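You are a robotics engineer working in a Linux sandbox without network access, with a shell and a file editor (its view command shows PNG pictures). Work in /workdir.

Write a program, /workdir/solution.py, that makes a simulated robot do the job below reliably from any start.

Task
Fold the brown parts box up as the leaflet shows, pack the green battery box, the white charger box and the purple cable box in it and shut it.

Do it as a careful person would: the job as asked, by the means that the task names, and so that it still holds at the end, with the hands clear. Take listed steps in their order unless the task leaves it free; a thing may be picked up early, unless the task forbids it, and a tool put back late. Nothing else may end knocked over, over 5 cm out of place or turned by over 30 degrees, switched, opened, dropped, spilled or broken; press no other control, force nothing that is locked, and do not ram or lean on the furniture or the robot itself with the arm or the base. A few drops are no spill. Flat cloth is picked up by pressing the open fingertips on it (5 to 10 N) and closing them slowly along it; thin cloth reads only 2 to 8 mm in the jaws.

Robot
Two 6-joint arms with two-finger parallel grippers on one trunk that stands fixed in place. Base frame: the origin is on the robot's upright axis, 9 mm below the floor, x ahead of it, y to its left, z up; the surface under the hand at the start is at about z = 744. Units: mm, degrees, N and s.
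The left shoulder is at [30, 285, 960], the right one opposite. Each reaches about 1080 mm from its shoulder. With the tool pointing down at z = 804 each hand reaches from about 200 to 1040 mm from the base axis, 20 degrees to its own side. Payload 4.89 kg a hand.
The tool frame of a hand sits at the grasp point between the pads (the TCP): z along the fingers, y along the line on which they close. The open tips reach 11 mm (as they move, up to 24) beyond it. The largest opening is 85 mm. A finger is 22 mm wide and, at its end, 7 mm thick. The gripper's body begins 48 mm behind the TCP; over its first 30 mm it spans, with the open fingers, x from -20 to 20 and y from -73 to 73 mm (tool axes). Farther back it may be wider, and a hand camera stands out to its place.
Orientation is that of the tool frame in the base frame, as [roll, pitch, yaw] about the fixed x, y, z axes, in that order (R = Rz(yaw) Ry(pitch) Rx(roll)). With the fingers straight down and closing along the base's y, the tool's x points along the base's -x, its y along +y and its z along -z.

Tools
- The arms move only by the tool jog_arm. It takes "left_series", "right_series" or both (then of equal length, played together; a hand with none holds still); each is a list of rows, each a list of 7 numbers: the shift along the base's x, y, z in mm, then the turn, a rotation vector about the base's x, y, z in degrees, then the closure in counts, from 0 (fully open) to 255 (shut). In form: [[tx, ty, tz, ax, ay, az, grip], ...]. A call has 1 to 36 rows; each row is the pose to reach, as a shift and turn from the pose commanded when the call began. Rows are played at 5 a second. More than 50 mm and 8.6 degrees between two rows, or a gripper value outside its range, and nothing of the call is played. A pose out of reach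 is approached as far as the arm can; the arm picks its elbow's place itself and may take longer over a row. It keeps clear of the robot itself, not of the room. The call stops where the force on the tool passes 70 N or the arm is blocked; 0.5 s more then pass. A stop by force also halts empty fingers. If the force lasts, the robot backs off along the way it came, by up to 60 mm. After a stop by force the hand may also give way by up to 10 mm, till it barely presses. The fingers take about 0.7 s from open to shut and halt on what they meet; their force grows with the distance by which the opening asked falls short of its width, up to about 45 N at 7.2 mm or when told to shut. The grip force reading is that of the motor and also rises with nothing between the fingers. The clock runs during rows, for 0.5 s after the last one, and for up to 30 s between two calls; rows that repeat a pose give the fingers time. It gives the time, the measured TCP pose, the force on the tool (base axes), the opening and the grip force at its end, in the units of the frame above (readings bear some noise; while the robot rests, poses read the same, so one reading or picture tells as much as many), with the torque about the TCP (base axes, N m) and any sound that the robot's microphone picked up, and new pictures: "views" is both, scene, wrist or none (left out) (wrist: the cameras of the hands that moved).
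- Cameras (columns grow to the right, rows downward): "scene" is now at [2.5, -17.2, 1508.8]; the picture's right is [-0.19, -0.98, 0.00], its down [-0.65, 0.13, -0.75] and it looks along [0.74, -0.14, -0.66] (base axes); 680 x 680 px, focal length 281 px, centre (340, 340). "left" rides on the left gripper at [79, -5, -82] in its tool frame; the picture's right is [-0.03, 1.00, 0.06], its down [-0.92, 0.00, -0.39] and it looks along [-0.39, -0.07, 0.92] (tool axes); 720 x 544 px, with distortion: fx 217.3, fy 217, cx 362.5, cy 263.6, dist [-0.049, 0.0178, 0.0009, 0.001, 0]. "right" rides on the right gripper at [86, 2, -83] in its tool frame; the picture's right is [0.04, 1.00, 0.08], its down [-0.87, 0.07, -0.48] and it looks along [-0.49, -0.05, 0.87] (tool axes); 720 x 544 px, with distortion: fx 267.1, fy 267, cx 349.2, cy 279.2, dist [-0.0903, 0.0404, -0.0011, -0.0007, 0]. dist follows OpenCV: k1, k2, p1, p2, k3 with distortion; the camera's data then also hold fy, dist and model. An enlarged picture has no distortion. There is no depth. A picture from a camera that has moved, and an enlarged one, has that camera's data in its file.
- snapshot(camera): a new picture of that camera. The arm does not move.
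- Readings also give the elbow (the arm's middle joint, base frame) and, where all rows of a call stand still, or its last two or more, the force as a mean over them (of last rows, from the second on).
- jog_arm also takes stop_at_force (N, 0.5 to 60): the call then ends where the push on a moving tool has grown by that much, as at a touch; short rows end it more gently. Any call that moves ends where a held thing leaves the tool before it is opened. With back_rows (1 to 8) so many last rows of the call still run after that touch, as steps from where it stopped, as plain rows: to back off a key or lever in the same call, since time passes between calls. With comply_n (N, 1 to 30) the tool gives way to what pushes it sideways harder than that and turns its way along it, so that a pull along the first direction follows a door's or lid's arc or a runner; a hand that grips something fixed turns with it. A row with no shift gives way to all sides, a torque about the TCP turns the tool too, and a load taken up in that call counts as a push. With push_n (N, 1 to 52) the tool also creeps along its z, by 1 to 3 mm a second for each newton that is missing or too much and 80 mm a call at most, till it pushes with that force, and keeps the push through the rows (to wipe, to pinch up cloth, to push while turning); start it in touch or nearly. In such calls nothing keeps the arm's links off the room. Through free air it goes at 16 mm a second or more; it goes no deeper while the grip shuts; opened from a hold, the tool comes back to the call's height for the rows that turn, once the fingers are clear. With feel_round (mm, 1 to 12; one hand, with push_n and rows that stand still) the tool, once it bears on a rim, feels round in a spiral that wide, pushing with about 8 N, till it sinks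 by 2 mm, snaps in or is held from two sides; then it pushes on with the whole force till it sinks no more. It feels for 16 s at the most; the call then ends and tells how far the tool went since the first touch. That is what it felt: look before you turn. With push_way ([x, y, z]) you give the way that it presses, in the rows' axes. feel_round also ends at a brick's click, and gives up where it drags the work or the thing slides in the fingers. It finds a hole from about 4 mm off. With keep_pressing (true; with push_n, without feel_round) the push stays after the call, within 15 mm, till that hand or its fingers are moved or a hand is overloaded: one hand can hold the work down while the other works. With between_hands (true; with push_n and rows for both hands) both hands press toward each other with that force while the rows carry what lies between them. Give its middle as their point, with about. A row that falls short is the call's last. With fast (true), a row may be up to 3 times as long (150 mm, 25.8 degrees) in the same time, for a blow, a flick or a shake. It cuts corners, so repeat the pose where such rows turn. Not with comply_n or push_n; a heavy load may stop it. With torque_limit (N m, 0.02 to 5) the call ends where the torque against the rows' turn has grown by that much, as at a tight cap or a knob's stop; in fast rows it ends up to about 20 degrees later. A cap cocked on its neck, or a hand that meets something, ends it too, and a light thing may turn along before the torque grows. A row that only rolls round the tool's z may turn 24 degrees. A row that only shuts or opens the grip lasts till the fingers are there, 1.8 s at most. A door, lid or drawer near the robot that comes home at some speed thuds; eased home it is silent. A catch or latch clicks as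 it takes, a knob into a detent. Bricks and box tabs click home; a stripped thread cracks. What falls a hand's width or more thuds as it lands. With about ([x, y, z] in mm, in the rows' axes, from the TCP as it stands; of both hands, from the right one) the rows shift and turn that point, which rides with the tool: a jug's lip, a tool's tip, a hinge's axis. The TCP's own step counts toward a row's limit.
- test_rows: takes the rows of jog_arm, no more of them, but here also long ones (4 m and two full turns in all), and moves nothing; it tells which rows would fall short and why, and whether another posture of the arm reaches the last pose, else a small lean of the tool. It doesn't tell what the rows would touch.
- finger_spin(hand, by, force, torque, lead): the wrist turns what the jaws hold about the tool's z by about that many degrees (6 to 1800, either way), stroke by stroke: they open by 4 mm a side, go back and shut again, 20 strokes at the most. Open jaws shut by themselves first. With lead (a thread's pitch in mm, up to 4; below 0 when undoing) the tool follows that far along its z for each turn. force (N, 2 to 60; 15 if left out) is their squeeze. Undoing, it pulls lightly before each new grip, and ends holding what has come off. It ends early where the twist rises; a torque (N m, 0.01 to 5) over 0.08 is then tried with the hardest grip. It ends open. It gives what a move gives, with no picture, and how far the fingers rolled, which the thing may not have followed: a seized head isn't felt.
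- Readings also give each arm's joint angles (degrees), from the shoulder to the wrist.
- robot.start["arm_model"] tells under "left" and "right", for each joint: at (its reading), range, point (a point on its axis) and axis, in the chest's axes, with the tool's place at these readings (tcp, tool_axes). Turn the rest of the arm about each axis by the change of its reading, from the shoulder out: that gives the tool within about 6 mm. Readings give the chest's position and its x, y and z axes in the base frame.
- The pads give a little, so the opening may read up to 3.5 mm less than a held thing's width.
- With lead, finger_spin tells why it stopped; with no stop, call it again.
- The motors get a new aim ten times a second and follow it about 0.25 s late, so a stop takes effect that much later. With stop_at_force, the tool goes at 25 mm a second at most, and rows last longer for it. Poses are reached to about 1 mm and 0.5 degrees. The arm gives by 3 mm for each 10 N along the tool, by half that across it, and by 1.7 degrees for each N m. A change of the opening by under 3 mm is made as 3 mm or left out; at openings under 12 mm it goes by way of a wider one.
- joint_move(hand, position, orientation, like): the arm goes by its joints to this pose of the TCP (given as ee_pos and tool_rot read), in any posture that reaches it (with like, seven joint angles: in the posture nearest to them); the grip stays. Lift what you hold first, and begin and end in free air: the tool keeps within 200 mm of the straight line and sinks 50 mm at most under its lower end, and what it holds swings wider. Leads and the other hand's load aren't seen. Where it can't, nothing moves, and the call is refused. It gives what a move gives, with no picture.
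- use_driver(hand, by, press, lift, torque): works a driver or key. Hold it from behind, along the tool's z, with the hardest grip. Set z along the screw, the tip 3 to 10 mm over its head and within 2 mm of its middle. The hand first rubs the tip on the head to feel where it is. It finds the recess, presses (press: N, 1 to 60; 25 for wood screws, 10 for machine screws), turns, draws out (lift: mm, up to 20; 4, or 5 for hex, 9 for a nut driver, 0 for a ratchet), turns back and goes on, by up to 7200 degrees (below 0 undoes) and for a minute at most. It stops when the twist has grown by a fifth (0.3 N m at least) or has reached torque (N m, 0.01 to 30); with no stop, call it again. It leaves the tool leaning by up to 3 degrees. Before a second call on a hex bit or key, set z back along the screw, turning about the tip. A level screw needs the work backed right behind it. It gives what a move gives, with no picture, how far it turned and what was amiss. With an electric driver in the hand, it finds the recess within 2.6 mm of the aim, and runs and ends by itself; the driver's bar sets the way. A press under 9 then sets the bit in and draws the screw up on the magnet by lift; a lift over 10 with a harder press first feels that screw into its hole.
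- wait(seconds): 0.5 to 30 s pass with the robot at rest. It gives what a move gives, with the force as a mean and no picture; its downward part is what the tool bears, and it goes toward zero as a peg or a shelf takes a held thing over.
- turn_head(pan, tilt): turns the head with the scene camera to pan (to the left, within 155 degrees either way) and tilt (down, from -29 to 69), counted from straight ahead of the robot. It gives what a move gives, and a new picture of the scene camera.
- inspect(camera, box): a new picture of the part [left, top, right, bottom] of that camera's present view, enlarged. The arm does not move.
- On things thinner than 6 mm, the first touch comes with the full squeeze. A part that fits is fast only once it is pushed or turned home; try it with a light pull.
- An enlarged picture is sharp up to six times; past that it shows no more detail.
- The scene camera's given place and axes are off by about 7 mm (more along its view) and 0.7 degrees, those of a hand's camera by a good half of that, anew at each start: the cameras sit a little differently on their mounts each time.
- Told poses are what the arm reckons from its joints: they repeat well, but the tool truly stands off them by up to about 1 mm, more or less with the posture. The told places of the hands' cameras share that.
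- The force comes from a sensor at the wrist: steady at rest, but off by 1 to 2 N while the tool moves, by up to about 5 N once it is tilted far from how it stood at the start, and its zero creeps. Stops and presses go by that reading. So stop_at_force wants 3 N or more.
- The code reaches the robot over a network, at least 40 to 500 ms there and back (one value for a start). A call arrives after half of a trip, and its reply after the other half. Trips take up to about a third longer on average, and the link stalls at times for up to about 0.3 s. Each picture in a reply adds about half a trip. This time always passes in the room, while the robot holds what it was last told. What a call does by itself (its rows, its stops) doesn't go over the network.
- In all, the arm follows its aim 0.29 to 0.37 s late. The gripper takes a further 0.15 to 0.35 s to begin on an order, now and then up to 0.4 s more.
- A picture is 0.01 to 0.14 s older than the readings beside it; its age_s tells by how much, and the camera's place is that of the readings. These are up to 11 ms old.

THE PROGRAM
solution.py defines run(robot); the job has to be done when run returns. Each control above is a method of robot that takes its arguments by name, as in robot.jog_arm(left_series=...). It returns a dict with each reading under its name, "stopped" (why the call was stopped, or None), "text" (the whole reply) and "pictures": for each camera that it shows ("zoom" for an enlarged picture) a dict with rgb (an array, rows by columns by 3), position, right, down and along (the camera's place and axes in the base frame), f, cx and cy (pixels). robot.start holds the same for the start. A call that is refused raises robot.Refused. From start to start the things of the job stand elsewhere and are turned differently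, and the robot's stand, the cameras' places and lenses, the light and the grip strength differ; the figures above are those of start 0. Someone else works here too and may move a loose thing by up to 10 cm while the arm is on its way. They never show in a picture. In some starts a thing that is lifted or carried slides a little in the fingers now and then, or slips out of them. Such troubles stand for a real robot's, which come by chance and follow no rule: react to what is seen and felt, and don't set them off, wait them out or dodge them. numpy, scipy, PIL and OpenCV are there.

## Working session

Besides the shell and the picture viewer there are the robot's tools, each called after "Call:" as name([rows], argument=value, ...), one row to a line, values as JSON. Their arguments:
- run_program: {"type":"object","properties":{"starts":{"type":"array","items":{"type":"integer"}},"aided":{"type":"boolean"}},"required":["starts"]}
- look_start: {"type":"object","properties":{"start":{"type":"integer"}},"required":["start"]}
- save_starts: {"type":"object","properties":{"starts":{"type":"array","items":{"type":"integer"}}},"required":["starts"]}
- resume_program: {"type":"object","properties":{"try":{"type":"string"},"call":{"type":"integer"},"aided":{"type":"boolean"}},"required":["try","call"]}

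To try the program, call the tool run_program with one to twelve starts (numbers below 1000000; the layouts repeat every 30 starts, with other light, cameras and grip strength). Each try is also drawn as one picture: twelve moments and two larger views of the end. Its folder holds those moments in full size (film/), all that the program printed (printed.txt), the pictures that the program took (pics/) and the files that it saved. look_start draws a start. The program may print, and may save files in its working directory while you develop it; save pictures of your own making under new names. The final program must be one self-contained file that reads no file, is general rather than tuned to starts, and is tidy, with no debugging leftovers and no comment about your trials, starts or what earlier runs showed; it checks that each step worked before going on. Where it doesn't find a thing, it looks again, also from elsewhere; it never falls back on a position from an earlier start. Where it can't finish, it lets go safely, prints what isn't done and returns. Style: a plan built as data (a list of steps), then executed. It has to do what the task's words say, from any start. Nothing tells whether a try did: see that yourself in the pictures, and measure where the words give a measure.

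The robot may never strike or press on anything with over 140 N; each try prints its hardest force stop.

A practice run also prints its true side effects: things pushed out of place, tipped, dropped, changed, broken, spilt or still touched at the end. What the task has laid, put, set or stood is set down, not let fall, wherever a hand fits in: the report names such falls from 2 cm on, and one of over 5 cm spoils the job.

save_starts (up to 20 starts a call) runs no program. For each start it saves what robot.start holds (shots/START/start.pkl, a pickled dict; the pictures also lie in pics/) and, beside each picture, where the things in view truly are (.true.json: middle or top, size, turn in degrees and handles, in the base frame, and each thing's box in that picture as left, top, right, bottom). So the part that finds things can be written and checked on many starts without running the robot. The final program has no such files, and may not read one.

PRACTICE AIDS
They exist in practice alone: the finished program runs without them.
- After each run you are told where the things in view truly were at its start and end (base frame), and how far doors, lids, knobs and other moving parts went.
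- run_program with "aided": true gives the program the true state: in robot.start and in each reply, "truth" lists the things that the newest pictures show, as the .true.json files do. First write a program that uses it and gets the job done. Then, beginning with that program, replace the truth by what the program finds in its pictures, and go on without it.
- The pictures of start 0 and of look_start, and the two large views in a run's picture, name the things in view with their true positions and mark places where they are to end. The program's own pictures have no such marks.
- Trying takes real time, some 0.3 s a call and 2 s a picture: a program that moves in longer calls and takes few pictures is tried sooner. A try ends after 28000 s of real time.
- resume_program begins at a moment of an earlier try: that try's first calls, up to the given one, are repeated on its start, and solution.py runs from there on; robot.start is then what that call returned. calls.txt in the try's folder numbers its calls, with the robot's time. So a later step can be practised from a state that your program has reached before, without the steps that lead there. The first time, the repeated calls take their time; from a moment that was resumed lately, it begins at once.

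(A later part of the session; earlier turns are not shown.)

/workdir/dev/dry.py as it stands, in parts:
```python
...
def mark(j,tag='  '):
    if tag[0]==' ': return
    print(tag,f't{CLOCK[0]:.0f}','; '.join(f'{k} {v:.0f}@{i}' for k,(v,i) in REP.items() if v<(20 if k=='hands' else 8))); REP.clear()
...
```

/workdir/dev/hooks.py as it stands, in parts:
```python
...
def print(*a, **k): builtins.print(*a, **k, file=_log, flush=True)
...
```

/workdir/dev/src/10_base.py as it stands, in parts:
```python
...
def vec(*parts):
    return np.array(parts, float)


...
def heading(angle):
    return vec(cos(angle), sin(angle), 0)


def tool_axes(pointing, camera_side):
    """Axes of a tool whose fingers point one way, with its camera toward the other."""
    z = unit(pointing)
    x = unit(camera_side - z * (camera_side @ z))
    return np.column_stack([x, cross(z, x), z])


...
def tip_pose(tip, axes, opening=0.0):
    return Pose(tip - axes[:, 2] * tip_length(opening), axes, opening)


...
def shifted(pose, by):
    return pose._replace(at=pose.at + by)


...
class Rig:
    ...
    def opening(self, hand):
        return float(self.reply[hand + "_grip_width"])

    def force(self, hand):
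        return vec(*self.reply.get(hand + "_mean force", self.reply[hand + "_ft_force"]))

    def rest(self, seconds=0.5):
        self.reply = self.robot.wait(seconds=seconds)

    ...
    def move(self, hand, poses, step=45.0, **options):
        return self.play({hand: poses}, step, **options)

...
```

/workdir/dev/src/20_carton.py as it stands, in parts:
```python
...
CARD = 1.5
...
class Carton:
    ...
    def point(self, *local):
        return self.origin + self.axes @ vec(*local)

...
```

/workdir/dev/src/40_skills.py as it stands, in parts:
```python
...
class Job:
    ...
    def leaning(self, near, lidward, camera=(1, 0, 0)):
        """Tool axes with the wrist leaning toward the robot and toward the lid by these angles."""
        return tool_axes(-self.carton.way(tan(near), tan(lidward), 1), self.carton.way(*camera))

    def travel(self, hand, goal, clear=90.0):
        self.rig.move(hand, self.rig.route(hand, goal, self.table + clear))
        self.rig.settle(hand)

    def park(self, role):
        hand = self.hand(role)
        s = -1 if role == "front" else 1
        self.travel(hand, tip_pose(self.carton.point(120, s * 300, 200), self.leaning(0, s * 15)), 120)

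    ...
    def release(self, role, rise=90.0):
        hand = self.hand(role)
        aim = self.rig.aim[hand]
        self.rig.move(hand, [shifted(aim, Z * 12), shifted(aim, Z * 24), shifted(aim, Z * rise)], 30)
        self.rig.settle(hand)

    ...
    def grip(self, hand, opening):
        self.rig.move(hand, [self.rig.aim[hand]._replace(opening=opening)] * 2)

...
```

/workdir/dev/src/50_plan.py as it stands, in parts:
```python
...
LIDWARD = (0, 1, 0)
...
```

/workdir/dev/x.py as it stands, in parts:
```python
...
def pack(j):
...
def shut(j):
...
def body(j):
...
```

```bash
cd /workdir && cat dev/x.py dev/hooks.py dev/build.py
```

```text
def fold_path(j, name, keys, angles):
    c = j.carton; keys = np.array(keys, float); out = []
    for a in angles:
        x, y, n, l = (np.interp(a, keys[:, 0], keys[:, i]) for i in range(1, 5))
        out.append(j.bearing_on(c.changed({name: a}), name, x, y, j.leaning(n, l)))
    return out
def finish(j, name, path, angles, away):
    h = j.back_hand; to = angles[-1]
    j.rig.move(h, [*path, path[-1], path[-1]], 12); j.mark()
    back = [p for p, a in zip(path, angles) if a > set_after(to) - 16][::-2]
    j.rig.move(h, [*back, shifted(back[-1], j.carton.way(*away))], 20)
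    j.carton.angles[name] = set_after(to)
def back_ears(j):
    j.park('back'); j.locate(); c = j.carton
    j.travel(j.front_hand, tip_pose(c.point(0, -77.2, 20), j.leaning(0, 0))._replace(opening=36)); j.grip(j.front_hand, 0)
    c.origin[:2] = 662, 50; c.bearing = -88
    j.rig.move(j.front_hand, [tip_pose(c.point(0, -77.2, 20), j.leaning(0, 0))], 10); j.grip(j.front_hand, 36); j.release('front', 60); j.mark()
    j.hold('front', 0, 10, (10, -30, (0, -1, 0)))
    j.fold_ear('back', 'near back ear', (-5, 15), 170); j.fold_ear('back', 'far back ear', (8, 20), 170)
def back_wall(j):
    c = j.carton; A = spaced(0, 92, 5)
    path = fold_path(j, 'back wall', [(0, 90, 112, 70, 0), (25, 90, 112, 70, 0), (80, 88, 110, 74, 40)], A)
    j.travel(j.back_hand, shifted(path[0], c.way(28, 0, -5))); j.rig.move(j.back_hand, [shifted(path[0], -Z * 5)], 12)
    finish(j, 'back wall', path, A, (90, 0, 0))
def far_wing(j):
    c = j.carton; c.angles['back wall'] = 0; c.angles['lid'] = 0; A = spaced(0, WING, 5)
    path = fold_path(j, 'far wing', [(0, -131, 247, 0, 50), (90, -131, 240, 0, 45), (160, -131, 230, 0, 35)], A)
    first = next(i for i, p in enumerate(path) if tip_of(p)[2] - tip_extent(p.axes, Z) > j.table + 3); print('first', A[first])
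    c.angles['back wall'] = 35
    j.rig.move(j.back_hand, [shifted(j.rig.aim[j.back_hand], c.way(-45, 0, 0))]); j.travel(j.back_hand, tip_pose(c.point(170, 110, 30), j.leaning(25, 20)), 0)
    j.travel(j.back_hand, shifted(path[first], c.way(-50, 0, 30)), 230)
    j.rig.move(j.back_hand, [shifted(path[first], c.way(-10, 0, 25)), path[first]])
    j.release('front')
    axes = j.leaning(10, -30)
    arc = [tip_pose(c.changed({'back wall': a}).on('lid', 0, 195) + Z * (CARD / 2 + tip_extent(axes, Z)), axes) for a in spaced(60, 3, 3)]
    j.travel(j.front_hand, arc[0]); j.mark(); c.angles['back wall'] = 0; j.rig.move(j.front_hand, arc); j.hold('front', 0, 195, (10, -30), 24, 0, 6); j.mark()
    finish(j, 'far wing', path[first:], A[first:], (-10, 10, 10))
def flap(j):
    c = j.carton; A = spaced(0, FLAP, 5)
    path = fold_path(j, 'flap', [(0, 78, 312, 50, 20), (30, 76, 312, 50, 25), (75, 60, 314, 30, 40), (120, 30, 316, 0, 35)], A)
    j.travel(j.back_hand, shifted(path[0], c.way(28, 0, -5))); j.rig.move(j.back_hand, [shifted(path[0], -Z * 5)], 12)
    finish(j, 'flap', path, A, (0, 15, 0))
def near_wing(j):
    c = j.carton; A = spaced(0, WING, 5)
    path = fold_path(j, 'near wing', [(0, 131, 225, 50, 20), (90, 131, 225, 40, 25), (160, 131, 215, 25, 25)], A)
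    j.travel(j.back_hand, shifted(path[0], c.way(28, 0, -5))); j.rig.move(j.back_hand, [shifted(path[0], -Z * 5)], 12)
    finish(j, 'near wing', path, A, (15, 0, 0))
def rock_back(j):
    c, h = j.carton, j.back_hand
    j.release('front', 200); j.mark(); j.park('front')
    pose = tip_pose(c.point(97.5, 225, 22), j.leaning(0, 35, (0, 1, 0)))
    j.travel(h, pose._replace(opening=46)); j.grip(h, 0)
    pivot = c.point(0, 79.5, 0); axis = cross(c.way(0, 1, 0), Z)
    path = [Pose(pivot + turn(axis, a) @ (pose.at - pivot), turn(axis, a) @ pose.axes, 0) for a in spaced(0, 38, 4)]
    j.rig.move(h, [*path, shifted(path[-1], c.way(-70, 0, 0))], 15); j.mark()
    j.grip(h, 46); j.release('back', 60); j.locate()
def pack(j):
    c = j.carton; j.park('back')
    for name, slot, h in (('green battery box', (-18, 39), 'right'), ('purple cable box', (-35, -27), 'right'), ('white charger box', (56, -20), 'left')):
        t = j.T0[name]; size = t['size']; k = int(size[1] > size[0]); w = size[1 - k]; long = heading(t['yaw'] + 90 * k); long *= -np.sign(long[0])
        p = tip_pose(vec(*t['centre'][:2], j.table + 6), tool_axes(-Z, long), w)
        j.travel(h, p._replace(opening=w + 24)); f0 = j.rig.force(h); j.grip(h, w - 3 if h == 'left' else 0); g = j.rig.opening(h), j.rig.reply[h + '_finger_force']
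        o = j.rig.aim[h].opening; q = tip_pose(c.point(*slot, 6 + CARD + 10), j.leaning(0, 0), w)._replace(opening=o)
        j.travel(h, q, 190); j.rig.rest(); print(name, size, g, j.rig.force(h) - f0)
        j.rig.move(h, [shifted(q, -Z * 10.5)], 4); j.mark(); j.grip(h, w + 9); j.mark(); j.release('front' if h == 'left' else 'back')
        if name[0] != 'g': j.park('front' if h == 'left' else 'back')
    j.locate()
def shut(j):
    c, h, f = j.carton, j.back_hand, j.front_hand
    stop = j.bearing_on(c, 'front wall', 0, -118, j.leaning(0, -28, (0, -1, 0))); stop = tip_pose(tip_of(stop), stop.axes, 70)
    j.travel(f, shifted(stop, c.way(0, -15, 0))); j.rig.move(f, [stop], 5); j.mark()
    keys = np.array([(20, 20, 62, 255), (40, 40, 62, 255), (82, 75, 55, 240), (117, 89, 50, 205), (146, 89, 45, 205)], float)
    def at(t):
        bw, lean, y = (np.interp(t, keys[:, 0], keys[:, i]) for i in (1, 2, 3))
        return j.bearing_on(c.changed({'back wall': bw, 'lid': t - bw}), 'lid', 0, y, j.leaning(0, lean))
    j.travel(h, shifted(at(20), c.way(0, 50, 0)), 200); j.rig.move(h, [at(t) for t in spaced(20, 146, 5)]); j.mark()
    c.angles.update({'back wall': 89, 'lid': 57})
    w, rho = 48, 24
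    def corner(t, fl):
        bent = c.changed({'lid': t - 89, 'flap': fl}); a = np.sqrt(w * w - (rho * sin(fl)) ** 2) - rho * cos(fl)
        p1 = bent.on('flap', 0, 283.7 + rho); p2 = bent.on('lid', 0, 283.7 - a); d = (p2 - p1) @ c.axes
        axes = j.leaning(0, -atan2(d[2], d[1]))
        return tip_pose((p1 + p2) / 2 - axes[:, 2] * CARD / 2, axes, w)
    j.rig.move(f, [shifted(stop, c.way(0, -70, 20))]); j.mark()
    j.travel(f, corner(138, 45), 190); j.rig.move(f, [corner(t, 45) for t in spaced(138, 148, 3)]); j.mark()
    rest = j.bearing_on(c, 'back wall', 0, 120, j.leaning(0, 45))
    j.rig.move(h, [shifted(at(146), c.way(0, 15, 10)), shifted(rest, c.way(0, 15, 35)), shifted(rest, c.way(0, 10, 0)), rest], 15); j.mark()
    j.rig.move(f, [corner(np.interp(a, (45, 105), (148, 155)), a) for a in spaced(45, 105, 6)]); j.mark()
    for a, b in ((155, 162), (162, 167.5)):
        j.rig.move(f, [corner(t, 105) for t in spaced(a, b, 2)]); j.mark()
    j.rig.move(f, [corner(np.interp(a, (-20, 105), (171, 167.5)), a) for a in spaced(105, -20, 12)]); j.mark()
    j.rig.move(f, [corner(t, -20) for t in spaced(171, 180.5, 1.5)]); j.mark()
    j.release('front', 120); j.mark(); j.rig.move(h, [shifted(rest, c.way(0, 40, 40))]); j.mark(); j.rig.rest(20)
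WING, FLAP = 172, 100
PLAN[12:] = [('exp', None)] + [(f.__name__, f) for f in (back_ears, back_wall, far_wing, flap, near_wing, rock_back, pack, shut)]

def body(j):
    rng = np.random.default_rng(0); out = []
    j.park('front'); j.park('back')
    h = 'right'; arm = j.rig.arms[h]; o = j.rig.aim[h]
    while len(out) < 260:
        p = tip_pose(vec(rng.uniform(300, 620), rng.uniform(-650, 250), rng.uniform(740, 1000)), j.leaning(rng.uniform(0, 72), rng.uniform(-10, 45)))
        sk = arm.solve(p)[2]
        if arm.slack(p) < 0 or sk[1:, 0].min() > 290 or sk[1:, 0].min() < 100: continue
        rows = [[*(q.at - o.at).tolist(), *turn_between(o.axes, q.axes).tolist(), 255] for q in arm.glide(o, p, 3)]
        r = j.robot._r.test_rows(right_series=rows); out.append((tuple(p), sk, arm.solve(p)[0], r['text']))
    pickle.dump(out, open('body.pkl', 'wb'))


# ======================= DEV HOOKS
import builtins, pickle, base64, traceback, time
np.set_printoptions(precision=1, suppress=True, linewidth=220)
_log = open('log.txt', 'w')
def print(*a, **k): builtins.print(*a, **k, file=_log, flush=True)
class Counting:
    def __init__(s, r, n): s._r = r; s.n = n; s.start = r.start; s.Refused = r.Refused
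    def __getattr__(s, k):
        f = getattr(s._r, k)
        def call(**kw):
            s.n += 1; r = f(**kw)
            for key in r:
                if key not in KNOWN and 'joints allow' not in key and 'mean force' not in key and 'times; it' not in key: print('   NOTE', s.n, key, r[key])
            if r.get('stopped') and 'stop_at_force' not in kw: print('   STOP', s.n, r['stopped'])
            return r
        return call
KNOWN = set('stopped text time pictures truth arm_model'.split() + ['chest position', 'chest axes', 'head pan, tilt'] + [h + '_' + k for h in HANDS for k in ('ee_pos', 'tool_rot', 'ft_force', 'ft_torque', 'grip_width', 'finger_force', 'joint angles', 'elbow')])
SHOWN = {}
def ints(v): return ','.join(str(int(round(x))) for x in v)
def truth_of(r): return {x['name'].replace('brown parts box ', ''): x for x in r.get('truth', [])}
def dev_name(job, k):
    a, b = ('near', 'far') if job.carton.handed > 0 else ('far', 'near')
    return k.replace('right', a).replace('left', b).replace('lid wing', 'wing').replace('lid flap', 'flap')
def dev_shot(job, half=260, centre=(0, 70, 30)):
    c = job.scene; d = job.carton.point(*centre) - c['position']; z = d @ c['along']
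    u, v, h = d @ c['right'] / z * c['f'] + c['cx'], d @ c['down'] / z * c['f'] + c['cy'], half / z * c['f']
    return job.robot.inspect(camera='scene', box=[int(u - h), int(v - h), int(u + h), int(v + h)])
def dev_mark(job, tag='  mark'):
    if not MARKS or job.carton is None: return
    T = truth_of(dev_shot(job))
    for h in MARKS[1:]: T.update(truth_of(job.robot.snapshot(camera=job.hand(h))))
    b = T.get('brown parts box'); c = job.carton
    off = c.local(vec(*b['centre'])) if b else None
    print(tag, job.robot.n, f"t{job.rig.reply['time']:.0f}", 'off', b and ints([*(off - (0, 0, .8)), wrap(b['yaw'] + 90 - c.bearing), b['tilt']]), 'Ff', ints(job.rig.force(job.front_hand) @ c.axes), 'Fb', ints(job.rig.force(job.back_hand) @ c.axes), f'w{job.rig.opening(job.front_hand):.1f}',
          ' '.join(f"{''.join(w[0] + 'g' * (w == 'wing') for w in dev_name(job, k).split()) if ' ' in dev_name(job, k) else dev_name(job, k)}={v['now']:.0f}" for k, v in sorted(T.items()) if 'now' in v and abs(v['now'] - SHOWN.get(k, 0)) > .9 and not SHOWN.update({k: v['now']})))
    return T
def dev_locate(job, T=None):
    T = T or truth_of(dev_shot(job, 330))
    b = T['brown parts box']; bearing = b['yaw'] + 90
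    if job.carton is None:
        job.carton = Carton([*b['centre'][:2], job.table], bearing, 1 if sin(bearing) < 0 else -1)
    job.carton.origin[:2] = b['centre'][:2]; job.carton.bearing = bearing
    for k, v in T.items():
        if 'now' in v: job.carton.angles[dev_name(job, k)] = v['now']
def dev_survey(job):
    T = truth_of(job.robot.start); job.table = T['brown parts box']['foot_top_z'][0] + 0.2; job.T0 = T
    job.scene = {k: v for k, v in job.robot.start['pictures']['scene'].items() if k != 'rgb'}
    dev_locate(job, T)
def dev_bring(job):
    goal = Carton([607 + 74, 20, job.table], -88, 1)
    for _ in range(3):
        job.drag(goal); dev_locate(job); print('drag err', job.carton.origin - goal.origin, wrap(job.carton.bearing - goal.bearing))
        if norm(job.carton.origin - goal.origin) < 5 and abs(wrap(job.carton.bearing - goal.bearing)) < 1.5: break
Job.mark = dev_mark
if TRUTH: Job.locate = dev_locate; Job.survey = dev_survey; Job.bring = dev_bring
def run(robot):
    first = 0
    if STATE:
        first, n, d, rd = pickle.loads(base64.b64decode(STATE)); robot = Counting(robot, n)
        job = Job.__new__(Job); job.__dict__.update(thaw(d)); job.rig = Rig.__new__(Rig); job.rig.__dict__.update(thaw(rd)); job.robot = job.rig.robot = robot
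    else:
        robot = Counting(robot, 0); job = Job(robot)
    for i in range(first, len(PLAN)):
        name = PLAN[i][0]
        try: PLAN[i][1](job)
        except Exception as e: print(repr(e) if isinstance(e, Trouble) else traceback.format_exc()[-700:]); dev_mark(job, 'FAIL'); return
        dev_mark(job, f'[{i} {name}]')
        pickle.dump((i + 1, robot.n, freeze({k: v for k, v in job.__dict__.items() if k not in ('robot', 'rig')}), freeze({k: ({a: b for a, b in v.items() if a != 'pictures'} if k == 'reply' else v) for k, v in job.rig.__dict__.items() if k != 'robot'})), open(f'state{i}.pkl', 'wb'))
        if name == STOP: break
def freeze(o):
    if isinstance(o, tuple) and hasattr(o, '_fields'): return ('__nt', type(o).__name__, [freeze(v) for v in o])
    if isinstance(o, dict): return {k: freeze(v) for k, v in o.items()}
    if isinstance(o, list): return [freeze(v) for v in o]
    if type(o).__name__ in globals() and hasattr(o, '__dict__'): return ('__ob', type(o).__name__, freeze({k: v for k, v in o.__dict__.items() if k not in ('robot', 'rig')}))
    return o
def thaw(o):
    if isinstance(o, tuple) and len(o) == 3 and isinstance(o[0], str) and o[0] == '__nt': return globals()[o[1]](*[thaw(v) for v in o[2]])
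    if isinstance(o, tuple) and len(o) == 3 and isinstance(o[0], str) and o[0] == '__ob':
        c = globals()[o[1]]; x = c.__new__(c); x.__dict__.update(thaw(o[2])); return x
    if isinstance(o, dict): return {k: thaw(v) for k, v in o.items()}
    if isinstance(o, list): return [thaw(v) for v in o]
    return o
#!/usr/bin/env python3
"""build.py [--final] [--resume RUN STEP] [--stop NAME] [--marks scene,front,back|none] [--truth] [--extra file]"""
import argparse,glob,base64,pickle
a=argparse.ArgumentParser(); a.add_argument('--final',action='store_true'); a.add_argument('--truth',action='store_true'); a.add_argument('--resume',nargs=2); a.add_argument('--stop'); a.add_argument('--marks',default='scene'); a.add_argument('--extra')
a=a.parse_args()
s=''.join(open(f).read() for f in sorted(glob.glob('/workdir/dev/src/*.py')))
if not a.final:
    st=None
    if a.resume:
        d=glob.glob(f'/workdir/runs/{a.resume[0]}*')[0]; raw=open(f'{d}/state{a.resume[1]}.pkl','rb').read(); st=base64.b64encode(raw).decode()
        print('resume',d.split('/')[-1],'call',pickle.loads(raw)[1])
    s+=f"\nSTATE={st!r}\nSTOP={a.stop!r}\nTRUTH={a.truth}\nMARKS={[] if a.marks=='none' else a.marks.split(',')}\n"+open('/workdir/dev/hooks.py').read()
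    if a.extra: s+=open(a.extra).read()
compile(s,'solution.py','exec'); open('/workdir/solution.py','w').write(s)
```

```bash
cd /workdir && cat dev/dry.py dev/mont.py dev/log && ls runs && ls runs/023* && cat runs/023*/log.txt | tail -30
```

```text
"""dry.py: kinematic dry run of solution.py (dev build), reporting clearances"""
import sys,pickle,numpy as np,os,builtins
os.makedirs('/tmp/dry',exist_ok=True); os.chdir('/tmp/dry')
G={'__name__':'s'}; exec(open('/workdir/solution.py').read(),G); globals().update({k:v for k,v in G.items() if k[0]!='_' and k not in('print','run')})
G['print']=builtins.print
def boxes(o):
    """(centre, half) in tool axes from the fingertips"""
    B=[]; h=o/2; d=24-tip_length(o)
    def add(x0,x1,y0,y1,b0,b1,both=False):
        for s in ((1,-1) if both else (1,)): B.append(((x0+x1)/2,s*(y0+y1)/2,-(b0+b1)/2,(x1-x0)/2,(y1-y0)/2,(b1-b0)/2))
    add(-11,11,h,h+7,0,38,1); add(-7.5,7.5,h,h+12.5,7,45,1)
    for b in np.arange(43,91,6): add(-14-4*(b>55),14+4*(b>55),h*max(0,1-(b-43)/30),np.interp(b+3,(48,91),(h+27,61+h*.28)),b-d*(b-43)/48,b+6-d*(b-37)/48,1)
    add(-20,20,-63,63,91-d,105-d); add(-20,20,-45,45,105-d,125-d); add(-38,38,-40,40,125-d,270-d); add(-54,-30,-20,20,107-d,144-d); add(67,97,-15,15,105-d,140-d); add(20,70,-6,6,120-d,135-d)
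    return np.array(B)
def dist(pose,P):
    B=boxes(pose.opening); q=(P-tip_of(pose))@pose.axes; e=np.abs(q[:,None]-B[:,:3])-B[:,3:]
    return (np.linalg.norm(np.maximum(e,0),axis=2)+np.minimum(e.max(2),0)).min(0)
def cloud(pose):
    B=boxes(pose.opening); g=np.array([(a,b,c) for a in(-1,0,1) for b in(-1,-.5,0,.5,1) for c in(-1,-.5,0,.5,1)])
    return (B[:,None,:3]+g*B[:,None,3:]).reshape(-1,3)@pose.axes.T+tip_of(pose)
GRID={}
for n,p in PANELS.items():
    o=p.outline; g=np.array([(x,y,CARD/2) for x in np.arange(o[:,0].min(),o[:,0].max(),7) for y in np.arange(o[:,1].min(),o[:,1].max(),7)]); g=g[within(g,o)>0]
    GRID[n]=np.vstack([g]+[np.linspace(a,b,int(norm(b-a)/3)+2) for a,b in zip(o,np.roll(o,1,0))])
REP={}
def note(k,v,info=''):
    if v<REP.get(k,(1e9,))[0]: REP[k]=(v,info)
def check(tag,pose,c,skip=(),info=''):
    for n in PANELS:
        A,s=c.placing(n); d=dist(pose,GRID[n]@A.T+s)
        if n in skip: d=d[4:]
        note(f'{tag}/{n}',d.min(),info)
class Fake:
    Refused=Exception
    def __init__(s): s.start=pickle.load(open(f'/workdir/shots/{os.environ.get("S",0)}/start.pkl','rb'))
J=[None]; CLOCK=[0]
def play(rig,paths,step=45.,**o):
    j=J[0]; rows={h:rig.rows(h,p,step) for h,p in paths.items()}; CLOCK[0]+=max(map(len,rows.values()))*.2+.8
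    for h,R in rows.items():
        role='F' if h==j.front_hand else 'B'; other=cloud(rig.aim[HANDS[h=='left']])
        for p in R:
            note(role+' slack',rig.arms[h].slack(p),ints(rig.arms[h].solve(p)[0])); sk=rig.arms[h].solve(p)[2]
            note(role+' room',650-abs(sk[2,1])-60)
            if len(rows)==1: note('hands',dist(p,other).min(),ints(j.carton.local(tip_of(p))))
            q=j.carton.local(cloud(p)[300:]); q=q[q[:,0]<EDGE]
            if len(q): note(role+' table',q[:,2].min())
            if TRAVEL[0] and p is not R[0]: check(role+' travel',p,j.carton,info=ints(j.carton.local(tip_of(p))))
        rig.aim[h]=R[-1]
    return False
EDGE=75; TRAVEL=[0]
Rig.play=play; Rig.settle=lambda s,h:None; Rig.rest=lambda s,t=0:None; Rig.force=lambda s,h:vec(0,0,0)
def wrapf(name,f): old=getattr(Job,name); setattr(Job,name,lambda *a,**k:f(old,*a,**k))
def trav(old,*a,**k): TRAVEL[0]=1; old(*a,**k); TRAVEL[0]=0
wrapf('travel',trav)
def hold(old,j,*a,**k):
    try: old(j,*a,**k)
    except Trouble: pass
    h=j.hand(a[0]); p=j.rig.aim[h]; j.rig.aim[h]=shifted(p,Z*(j.table+CARD+tip_extent(p.axes,Z)-tip_of(p)[2])); check('hold',j.rig.aim[h],j.carton,('floor','lid','front wall','far side'))
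wrapf('hold',hold)
def bear(old,j,c,name,*a,**k):
    p=old(j,c,name,*a,**k); check('push',p,c,(name,),f'{c.angles[name]:.0f}')
    for h in HANDS:
        if tip_of(j.rig.aim[h])[2]<j.table+11 and abs(j.carton.local(tip_of(j.rig.aim[h]))[0])<40: check('hold',j.rig.aim[h],c,('floor','lid','front wall'),f'{c.angles[name]:.0f}')
    return p
wrapf('bearing_on',bear)
def mark(j,tag='  '):
    if tag[0]==' ': return
    print(tag,f't{CLOCK[0]:.0f}','; '.join(f'{k} {v:.0f}@{i}' for k,(v,i) in REP.items() if v<(20 if k=='hands' else 8))); REP.clear()
G['dev_mark']=mark; Job.mark=mark; Job.locate=lambda j,*a,**k:None
for i,(n,f) in enumerate(G['PLAN']): G['PLAN'][i]=(n,lambda j,f=f:(J.__setitem__(0,j),f(j)))
G['run'](Fake())
import sys,glob
from PIL import Image,ImageDraw
# usage: mont.py run pattern-or-indices size cols
run=sys.argv[1]
d=sorted(glob.glob('/workdir/runs/*'))[-1] if run=='-' else glob.glob(f'/workdir/runs/{run}*')[0]
fs=sorted(glob.glob(d+'/'+sys.argv[2]))
if len(sys.argv)>3 and sys.argv[3]!='-': fs=[fs[int(i)] for i in sys.argv[3].split(',')]
w=int(sys.argv[4]) if len(sys.argv)>4 else 400
c=int(sys.argv[5]) if len(sys.argv)>5 else min(len(fs),1200//w)
ims=[]
for f in fs:
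    im=Image.open(f).convert('RGB'); im=im.resize((w,int(im.height*w/im.width)),Image.LANCZOS)
    im=im.point(lambda v:int(255*(v/255)**0.75)); ImageDraw.Draw(im).text((3,3),f.split('/')[-1][:-4],fill=(255,255,0)); ims.append(im)
h=max(i.height for i in ims)
W=Image.new('RGB',(w*c,h*((len(ims)+c-1)//c)))
for i,im in enumerate(ims): W.paste(im,((i%c)*w,(i//c)*h))
W.save('/workdir/dev/v.png'); print(d,len(fs),W.size)
#!/bin/bash
cd /workdir; date; d=$(ls -d runs/* | tail -1); echo $d; cat $d/log.txt | sed 's/stopped in row.*got//'
003_start0
004_start0
005_start0
006_start0
007_start0
008_start0
009_start0
010_start0
011_start0
012_start0
013_start0
014_start0
015_start0
016_start0
017_start0
018_start0
019_start0
020_start0
021_start0
022_start0
023_start0
calls.txt
film
film.png
log.txt
pics
printed.txt
solution.py
state16.pkl
state17.pkl
state18.pkl
  mark 190 t382 off 7,8,36,4,27 Ff -4,-1,26 Fb 1,2,0 w0.0 bw=27 iw=91 fbe=92 fwg=94 fs=89 flap=99 nbe=92 ns=89 wt=88
[16 flap] 192 t385 off 7,8,36,4,27 Ff -5,-2,26 Fb 0,0,0 w0.0 flap=52
  mark 197 t400 off 7,8,36,4,27 Ff -5,-1,26 Fb 2,-1,3 w0.0 nwg=162
[17 near_wing] 199 t404 off 7,8,36,4,27 Ff -5,-1,26 Fb 0,0,0 w0.0 nwg=91
  mark 201 t407 off 8,7,36,4,26 Ff -2,1,0 Fb 0,0,0 w0.0 
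  mark 206 t425 off -74,5,1,-1,1 Ff -1,0,0 Fb 0,-1,0 w0.0 bw=39 lid=-1 nwg=89
[18 rock_back] 210 t429 off 0,0,0,0,0 Ff -1,0,0 Fb 0,0,0 w0.0 bw=32
green battery box [54.0, 113.0, 18.0] (53.9, 44.5) [ 0.8  0.  -0.5]
  mark 217 t450 off 0,0,0,0,0 Ff -1,0,0 Fb 1,0,2 w0.0 fw=90
  mark 219 t452 off 0,0,0,0,0 Ff -1,0,0 Fb 0,0,0 w0.0 
   NOTE 222 heard crack
   NOTE 223 right hand out of reach, approached as far as the arm can row 5 (row 5: joint 3 at its end (1 is at the shoulder); short by 22.0 mm and 0.0 degrees)
Trouble('a move of the right hand fell short: out of reach')
FAIL 224 t463 off -9,19,0,5,0 Ff -1,0,0 Fb 0,0,0 w0.0 bw=20 fwg=88 lid=-3
```

View /workdir/start0/pics/000_scene.png

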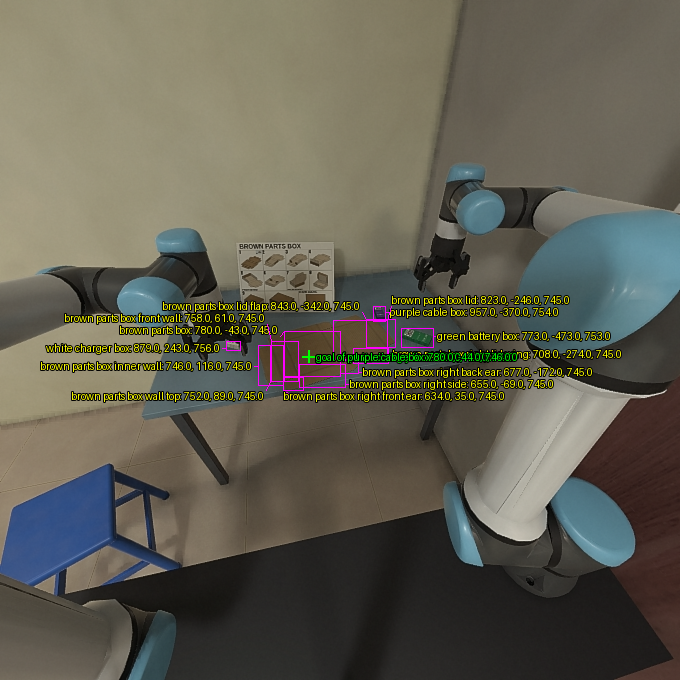

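```bash
cd /workdir && tail -16 runs/023*/calls.txt | cut -c1-400; cat runs/023*/printed.txt | tail -20; python3 -c "
import json
for t in json.load(open('shots/0/pics/000_scene.true.json')) if isinstance(json.load(open('shots/0/pics/000_scene.true.json')),list) else json.load(open('shots/0/pics/000_scene.true.json')).get('things'):
    if 'parts box ' not in t['name']: print(t)
"; ls shots/0 shots/0/pics
```

```text
209 429.8 s inspect
210 430.4 s inspect
211 435.0 s jog_arm
212 438.4 s jog_arm
213 441.1 s jog_arm
214 446.6 s jog_arm
215 448.0 s wait
216 449.6 s jog_arm
217 450.3 s inspect
218 452.3 s jog_arm
219 452.9 s inspect
220 455.2 s jog_arm
221 458.9 s jog_arm
222 461.0 s jog_arm
223 463.0 s jog_arm
224 463.5 s inspect
{'name': 'brown parts box', 'centre': [780.0, -43.0, 745.0], 'size': [202.0, 159.0, 2.0], 'yaw': -168.0, 'tilt': 0, 'foot_top_z': [744.0, 746.0], 'box': [284, 331, 340, 376]}
{'name': 'green battery box', 'centre': [773.0, -473.0, 753.0], 'size': [54.0, 113.0, 18.0], 'yaw': 139.0, 'tilt': 0, 'foot_top_z': [744.0, 762.0], 'box': [401, 328, 433, 347]}
{'name': 'white charger box', 'centre': [879.0, 243.0, 756.0], 'size': [49.0, 55.0, 23.0], 'yaw': -28.0, 'tilt': 0, 'foot_top_z': [744.0, 767.0], 'box': [226, 341, 240, 350]}
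{'name': 'purple cable box', 'centre': [957.0, -370.0, 754.0], 'size': [35.0, 82.0, 19.0], 'yaw': 86.0, 'tilt': 0, 'foot_top_z': [744.0, 763.0], 'box': [373, 306, 385, 321]}
shots/0:
pics
start.pkl

shots/0/pics:
000_left.json
000_left.png
000_left.true.json
000_right.json
000_right.png
000_right.true.json
000_scene.json
000_scene.png
000_scene.true.json
```

View /workdir/runs/023_start0/film.png

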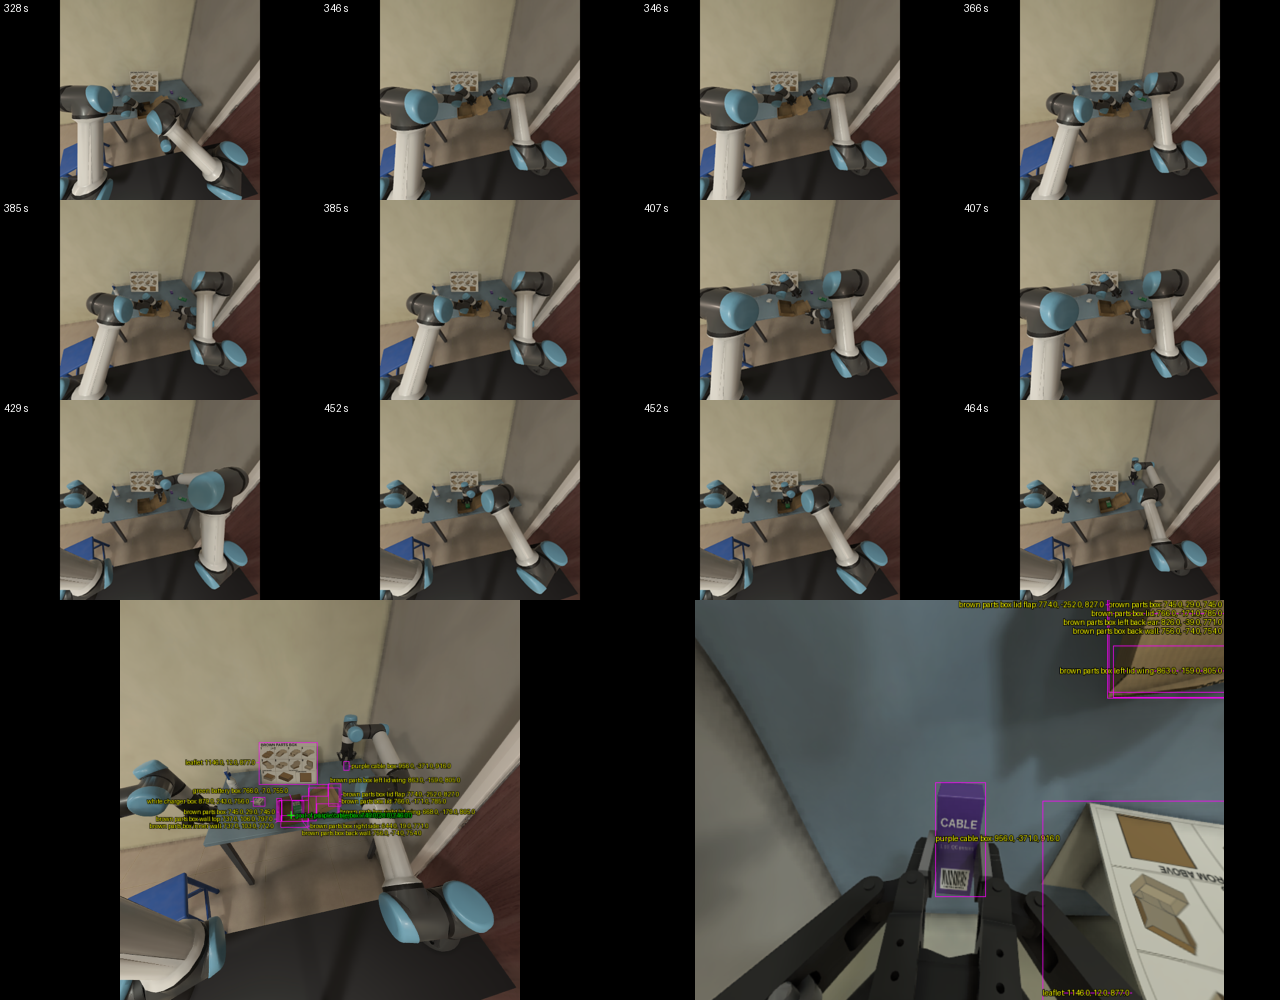

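```bash
cd /workdir && cat runs/022*/log.txt; tail -32 runs/022*/solution.py | head -22 | cut -c1-260
```

```text
  mark 214 t442 off 0,0,0,0,0 Ff 3,0,15 Fb 0,-1,-1 w0.0 bw=31 fw=90 iw=91 fbe=92 fs=89 flap=94 nbe=92 nwg=89 ns=89 wt=88
  mark 217 t452 off -1,0,0,0,0 Ff 2,0,15 Fb 0,1,1 w0.0 bw=82 fwg=94 lid=5
  mark 219 t456 off -1,0,1,0,0 Ff 2,-1,15 Fb 0,1,1 w0.0 bw=90 lid=22
  mark 221 t459 off -1,0,0,0,0 Ff 1,0,15 Fb 0,1,2 w0.0 lid=43
  mark 223 t463 off -1,0,0,0,0 Ff 0,0,15 Fb -1,0,2 w0.0 lid=68 flap=97
  mark 225 t466 off -1,0,0,0,0 Ff 0,1,14 Fb -1,0,2 w0.0 lid=79 flap=102
  mark 228 t469 off -1,1,0,0,0 Ff -2,1,0 Fb -1,0,1 w0.0 flap=97
  mark 230 t472 off -1,1,0,0,0 Ff -2,1,0 Fb 0,0,0 w0.0 lid=89 flap=94
  mark 232 t474 off -1,1,0,0,0 Ff -2,1,0 Fb -1,0,1 w0.0 lid=90
  mark 234 t476 off -1,1,0,0,0 Ff -2,1,0 Fb 0,0,1 w0.0 lid=92
  mark 236 t478 off -1,1,0,0,0 Ff -2,1,0 Fb 1,0,6 w0.0 
  mark 238 t480 off -1,1,0,0,0 Ff -2,1,0 Fb 2,1,10 w0.0 
[19 shut] 240 t483 off -1,1,0,0,0 Ff -2,1,0 Fb 0,-1,0 w0.0 bw=84 fbe=89 lid=61
    j.grip(h, 46); j.release('back', 60); j.locate()
def shut(j):
    c, h = j.carton, j.back_hand
    axes = j.leaning(0, -22, (0, -1, 0)); horn = tip_pose(c.point(0, -71, 53.7 + 9 * tan(22)) + axes[:, 0] * 11, axes)
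    j.travel(j.front_hand, shifted(horn, Z * 10)); j.rig.move(j.front_hand, [shifted(horn, -Z * 7)], 5); j.mark()
    keys = np.array([(20, 20, 62), (40, 40, 62), (82, 75, 55), (117, 88, 50), (148, 88, 40), (166, 86, 30), (174, 86, 25), (180, 90, 20)], float)
    def at(t):
        bw = np.interp(t, keys[:, 0], keys[:, 1])
        return j.bearing_on(c.changed({'back wall': bw, 'lid': t - bw}), 'lid', 0, 255, j.leaning(0, np.interp(t, keys[:, 0], keys[:, 2])))
    j.travel(h, shifted(at(20), c.way(0, 50, 0)), 200); j.rig.move(h, [at(t) for t in spaced(20, 90, 5)]); j.mark()
    for a, b in ((90, 115), (115, 135), (135, 160), (160, 171), (171, 180)):
        if a == 171: j.release('front', 45); j.rig.move(j.front_hand, [shifted(j.rig.aim[j.front_hand], c.way(0, -50, 30))]); j.mark()
        j.rig.move(h, [at(t) for t in spaced(a, b, 3)]); j.mark()
        if norm(j.rig.force(h)) > 15: raise Trouble('jam')
    for k in range(4):
        j.rig.move(h, [shifted(j.rig.aim[h], -Z * 3)], 3); j.mark()
    j.release('back', 120)
WING, FLAP = 170, 170
PLAN[12:] = [('exp', None)] + [(f.__name__, f) for f in (back_ears, back_wall, far_wing, flap, near_wing, rock_back, shut)]

def body(j):
    rng = np.random.default_rng(0); out = []
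```

View /workdir/dev/leaf.png

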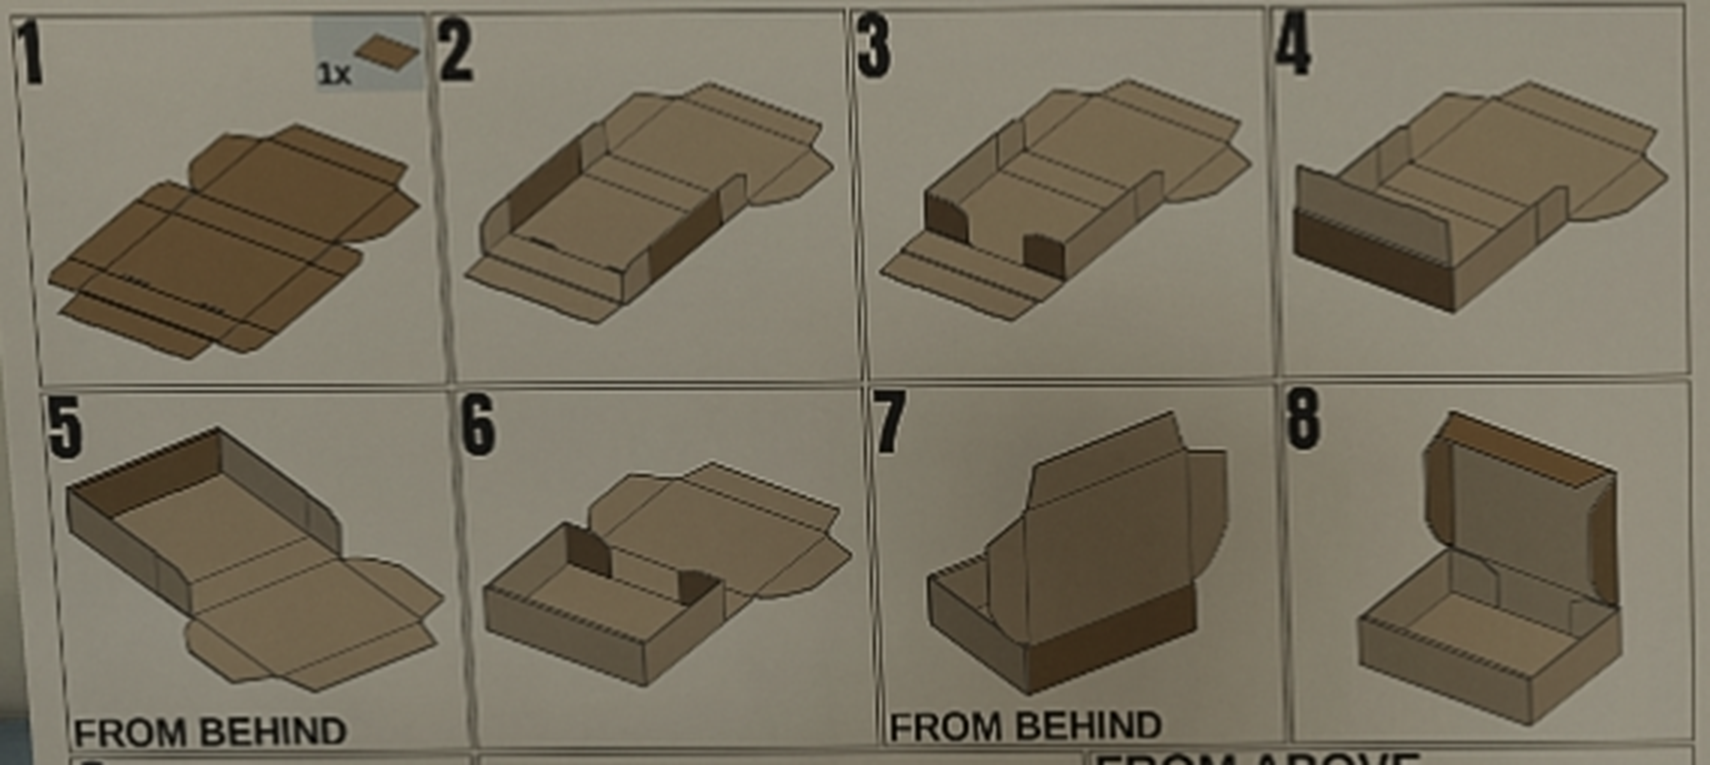

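```bash
cd /workdir && python3 - <<'E'
s=open('dev/x.py').read()
a=s.index('def pack(j):'); b=s.index('def shut(j):')
s=s[:a]+'''def pack(j):
    c = j.carton; j.park('back')
    for name, slot, h in (('green battery box', (-18, 39), 'right'), ('purple cable box', (-35, -27), 'right'), ('white charger box', (56, -20), 'left')):
        t = j.T0[name]; size = t['size']; k = int(size[1] > size[0]); w = size[1 - k]; long = heading(t['yaw'] + 90 * k); long *= -np.sign(long @ (vec(*t['centre']) - j.rig.arms[h].base))
        p = tip_pose(vec(*t['centre'][:2], j.table + 6), tool_axes(-Z, long), w)
        j.travel(h, p._replace(opening=w + 24), 150); f0 = j.rig.force(h)
        for d in (0, 1, 2, 3, 4, 5, 6, 1.5):
            j.grip(h, w + 8); j.grip(h, w - d); print(name, d, j.rig.opening(h), j.rig.reply[h + '_finger_force'])
        o = j.rig.aim[h].opening; q = tip_pose(c.point(*slot, 6 + CARD + 10), j.leaning(0, 0), w)._replace(opening=o)
        j.travel(h, q, 150); j.rig.rest(); print(name, size, j.rig.force(h) - f0)
        j.rig.move(h, [shifted(q, -Z * 10.5)], 4); j.grip(h, w + 9); j.mark(); j.release('front' if h == 'left' else 'back', 170)
        if name[0] != 'g': j.park('front' if h == 'left' else 'back')
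    j.locate()
'''+s[b:]
s=s.replace("'lid', 0, y, j.leaning(0, lean))","'lid', 0, y, j.leaning(0, lean, LIDWARD))").replace("0, 120, j.leaning(0, 45))","0, 120, j.leaning(0, 45, LIDWARD))")
s=s[:s.index('def body(j)')]
open('dev/x.py','w').write(s)
E
python3 dev/build.py --truth --resume 023 18 --extra dev/x.py && python3 dev/dry.py | tail -3
```

```text
resume 023_start0 call 210
white charger box [49.0, 55.0, 23.0] [0. 0. 0.]
[19 pack] t106 B slack -4@-5,70,11,82,90,-1; B travel/flap 2@-22,225,150
[20 shut] t150 push/wall top 5@90; push/inner wall 6@90; push/lid 3@89; push/flap 1@0; hands -0@0,-34,145
```

```bash
cd /workdir && sed -i 's/(82, 75, 55, 240), (117, 89, 50, 205), (146, 89, 45, 205)/(82, 75, 60, 240), (117, 89, 60, 205), (146, 89, 60, 200)/; s/j.leaning(0, 45, LIDWARD))/j.leaning(0, 50, LIDWARD))/; s/j.travel(h, q, 150)/j.travel(h, q, 140)/' dev/x.py && python3 dev/build.py --truth --resume 023 18 --extra dev/x.py && python3 dev/dry.py | tail -2
```

```text
resume 023_start0 call 210
[19 pack] t106 B slack -3@-5,70,13,83,90,-1; B travel/flap -2@-22,225,140
[20 shut] t150 push/wall top 5@90; push/inner wall 6@90; push/lid 3@89; push/flap 1@0
```

Call:
resume_program(try="023_start0", call=210, aided=true)

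```text
start 0: the program ran to its end; ended at 663 s after 104 calls; force stops 0; side effects: ob battery was dropped, not set down; picture: runs/024_start0/film.png
truly, at the start (base frame, mm): brown parts box middle [780.0, -43.0, 745.0], turned -168.0 degrees; green battery box middle [773.0, -473.0, 753.0], turned 139.0 degrees; brown parts box inside top [780.0, -44.0, 746.0], turned -168.0 degrees; white charger box middle [879.0, 243.0, 756.0], turned -28.0 degrees; purple cable box middle [957.0, -370.0, 754.0], turned 86.0 degrees; brown parts box right front ear middle [634.0, 35.0, 745.0], turned to -0.0 degrees (shut 90.0, open 0.0); brown parts box inner wall middle [746.0, 116.0, 745.0], turned to -0.0 degrees (shut 90.0, open 0.0); brown parts box wall top middle [752.0, 89.0, 745.0], turned to -0.0 degrees (shut 90.0, open 0.0); brown parts box right lid wing middle [708.0, -274.0, 745.0], turned to 0.0 degrees (shut 90.0, open 0.0); brown parts box front wall middle [758.0, 61.0, 745.0], turned to -0.0 degrees (shut 90.0, open 0.0); brown parts box right side middle [655.0, -69.0, 745.0], turned to 0.0 degrees (shut 90.0, open 0.0); brown parts box lid flap middle [843.0, -342.0, 745.0], turned to 0.0 degrees (shut 90.0, open 0.0); brown parts box right back ear middle [677.0, -172.0, 745.0], turned to 0.0 degrees (shut 90.0, open 0.0); brown parts box lid middle [823.0, -246.0, 745.0], turned to 0.0 degrees (shut 90.0, open 0.0)
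truly, at the end (base frame, mm): brown parts box middle [690.0, 420.0, 773.0], turned -170.0 degrees; green battery box middle [769.0, -380.0, 753.0], turned 130.0 degrees; brown parts box inside top [690.0, 418.0, 774.0], turned -170.0 degrees; white charger box middle [680.0, 67.0, 756.0], turned -89.0 degrees; purple cable box middle [771.0, 75.0, 754.0], turned 91.0 degrees; brown parts box wall top middle [681.0, 473.0, 849.0], turned to 88.4 degrees (shut 90.0, open 0.0); brown parts box back wall middle [707.0, 321.0, 748.0], turned to 26.5 degrees (shut 90.0, open 0.0); brown parts box lid middle [725.0, 221.0, 755.0], turned to -2.6 degrees (shut 90.0, open 0.0); brown parts box front wall middle [679.0, 484.0, 826.0], turned to 89.5 degrees (shut 90.0, open 0.0); brown parts box inner wall middle [679.0, 479.0, 824.0], turned to 90.8 degrees (shut 90.0, open 0.0); brown parts box left back ear middle [776.0, 353.0, 771.0], turned to 91.0 degrees (shut 90.0, open 0.0); brown parts box right back ear middle [631.0, 328.0, 771.0], turned to 91.4 degrees (shut 90.0, open 0.0); brown parts box left lid wing middle [820.0, 235.0, 775.0], turned to 94.2 degrees (shut 90.0, open 0.0); brown parts box right lid wing middle [629.0, 201.0, 775.0], turned to 89.2 degrees (shut 90.0, open 0.0); brown parts box right front ear middle [608.0, 470.0, 825.0], turned to 89.6 degrees (shut 90.0, open 0.0); brown parts box left front ear middle [750.0, 494.0, 825.0], turned to 89.6 degrees (shut 90.0, open 0.0)
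truly, parts that move: brown parts box right front ear turns from 90 (shut) to 0 (open) degrees: -0 at the start, -0 to 89.6 on the way, 89.6 at the end; brown parts box inner wall turns from 90 (shut) to 0 (open) degrees: -0 at the start, -0 to 90.8 on the way, 90.8 at the end; brown parts box wall top turns from 90 (shut) to 0 (open) degrees: -0 at the start, -0 to 88.4 on the way, 88.4 at the end; brown parts box right lid wing turns from 90 (shut) to 0 (open) degrees: 0 at the start, 0 to 161.9 on the way, 89.2 at the end; brown parts box front wall turns from 90 (shut) to 0 (open) degrees: -0 at the start, -0 to 89.5 on the way, 89.5 at the end; brown parts box right side turns from 90 (shut) to 0 (open) degrees: 0 at the start, 0 to 89.1 on the way, 89.1 at the end; brown parts box lid flap turns from 90 (shut) to 0 (open) degrees: 0 at the start, 0 to 99 on the way, 23.9 at the end; brown parts box right back ear turns from 90 (shut) to 0 (open) degrees: 0 at the start, 0 to 92 on the way, 91.4 at the end
```

```bash
/workdir/dev/log
```

```text
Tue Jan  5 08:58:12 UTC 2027
runs/024_start0
green battery box 0 54.9 0.1
green battery box 1 53.9 0.9
green battery box 2 53.9 16.8
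green battery box 3 53.9 16.7
green battery box 4 53.9 17.0
green battery box 5 53.9 21.4
green battery box 6 53.9 26.8
green battery box 1.5 53.9 42.8
   NOTE 229 heard thud
   NOTE 229 stopped in row 8 (right hand) the held thing left the tool; the commanded pose is now the measured one
   STOP 229 stopped in row 8 (right hand): the held thing left the tool; the commanded pose is now the measured one
green battery box [54.0, 113.0, 18.0] [ 0.1 -0.7 -0.4]
  mark 234 t481 off 35,-324,0,8,0 Ff -1,0,0 Fb 0,0,0 w0.0 bw=29 fw=90 iw=91 fbe=91 ffe=90 fwg=94 flap=52 nbe=92 nwg=89 ns=89 wt=88
purple cable box 0 35.3 1.9
purple cable box 1 35.3 3.6
purple cable box 2 34.6 7.0
purple cable box 3 34.6 12.0
purple cable box 4 34.6 16.9
purple cable box 5 34.3 20.9
purple cable box 6 33.9 22.6
purple cable box 1.5 34.3 1.9
purple cable box [35.0, 82.0, 19.0] [ 0.8  0.4 -0.2]
  mark 257 t527 off 48,-359,31,11,23 Ff -1,0,0 Fb 0,0,0 w0.0 bw=26 lid=-1
white charger box 0 49.3 0.4
white charger box 1 48.6 2.2
white charger box 2 47.9 0.0
white charger box 3 48.3 8.3
white charger box 4 48.3 13.0
white charger box 5 47.9 16.8
white charger box 6 47.9 25.2
white charger box 1.5 48.6 2.1
white charger box [49.0, 55.0, 23.0] [-0.2 -0.3 -0.1]
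  mark 281 t578 off 40,-378,33,9,25 Ff 0,0,0 Fb 0,0,0 w58.4 fs=89 lid=-3 flap=9
[19 pack] 285 t584 off 0,0,33,0,25 Ff -1,1,0 Fb 0,-1,1 w0.0 nfe=90
  mark 288 t591 off 0,0,33,0,25 Ff -2,1,0 Fb 0,0,1 w70.0 
  mark 291 t604 off 0,0,33,0,25 Ff -2,0,0 Fb 0,0,2 w70.0 
  mark 293 t606 off 0,0,33,0,25 Ff -2,1,1 Fb 0,0,2 w70.0 
  mark 296 t615 off 0,0,33,0,25 Ff 0,0,0 Fb 0,0,1 w47.9 
  mark 298 t619 off 0,0,33,0,25 Ff 0,0,0 Fb 0,0,1 w47.9 
  mark 300 t623 off 0,0,33,0,25 Ff -1,0,0 Fb 0,0,1 w47.9 
  mark 302 t625 off 0,4,31,0,23 Ff -1,0,0 Fb 0,0,2 w47.9 
  mark 304 t628 off 0,6,29,0,22 Ff -1,1,1 Fb 0,0,2 w47.9 
  mark 306 t632 off 0,5,28,0,21 Ff 0,-1,-1 Fb 0,0,1 w47.9 
  mark 308 t636 off 0,5,28,0,21 Ff 0,0,0 Fb 0,0,2 w47.9 
  mark 310 t638 off 0,5,28,0,21 Ff 0,0,-1 Fb 0,-1,1 w47.9 
  mark 312 t641 off 0,5,28,0,21 Ff 0,0,-1 Fb 0,0,1 w47.9 
[20 shut] 314 t662 off 0,5,28,0,21 Ff 0,0,-1 Fb 0,0,1 w47.9 
```

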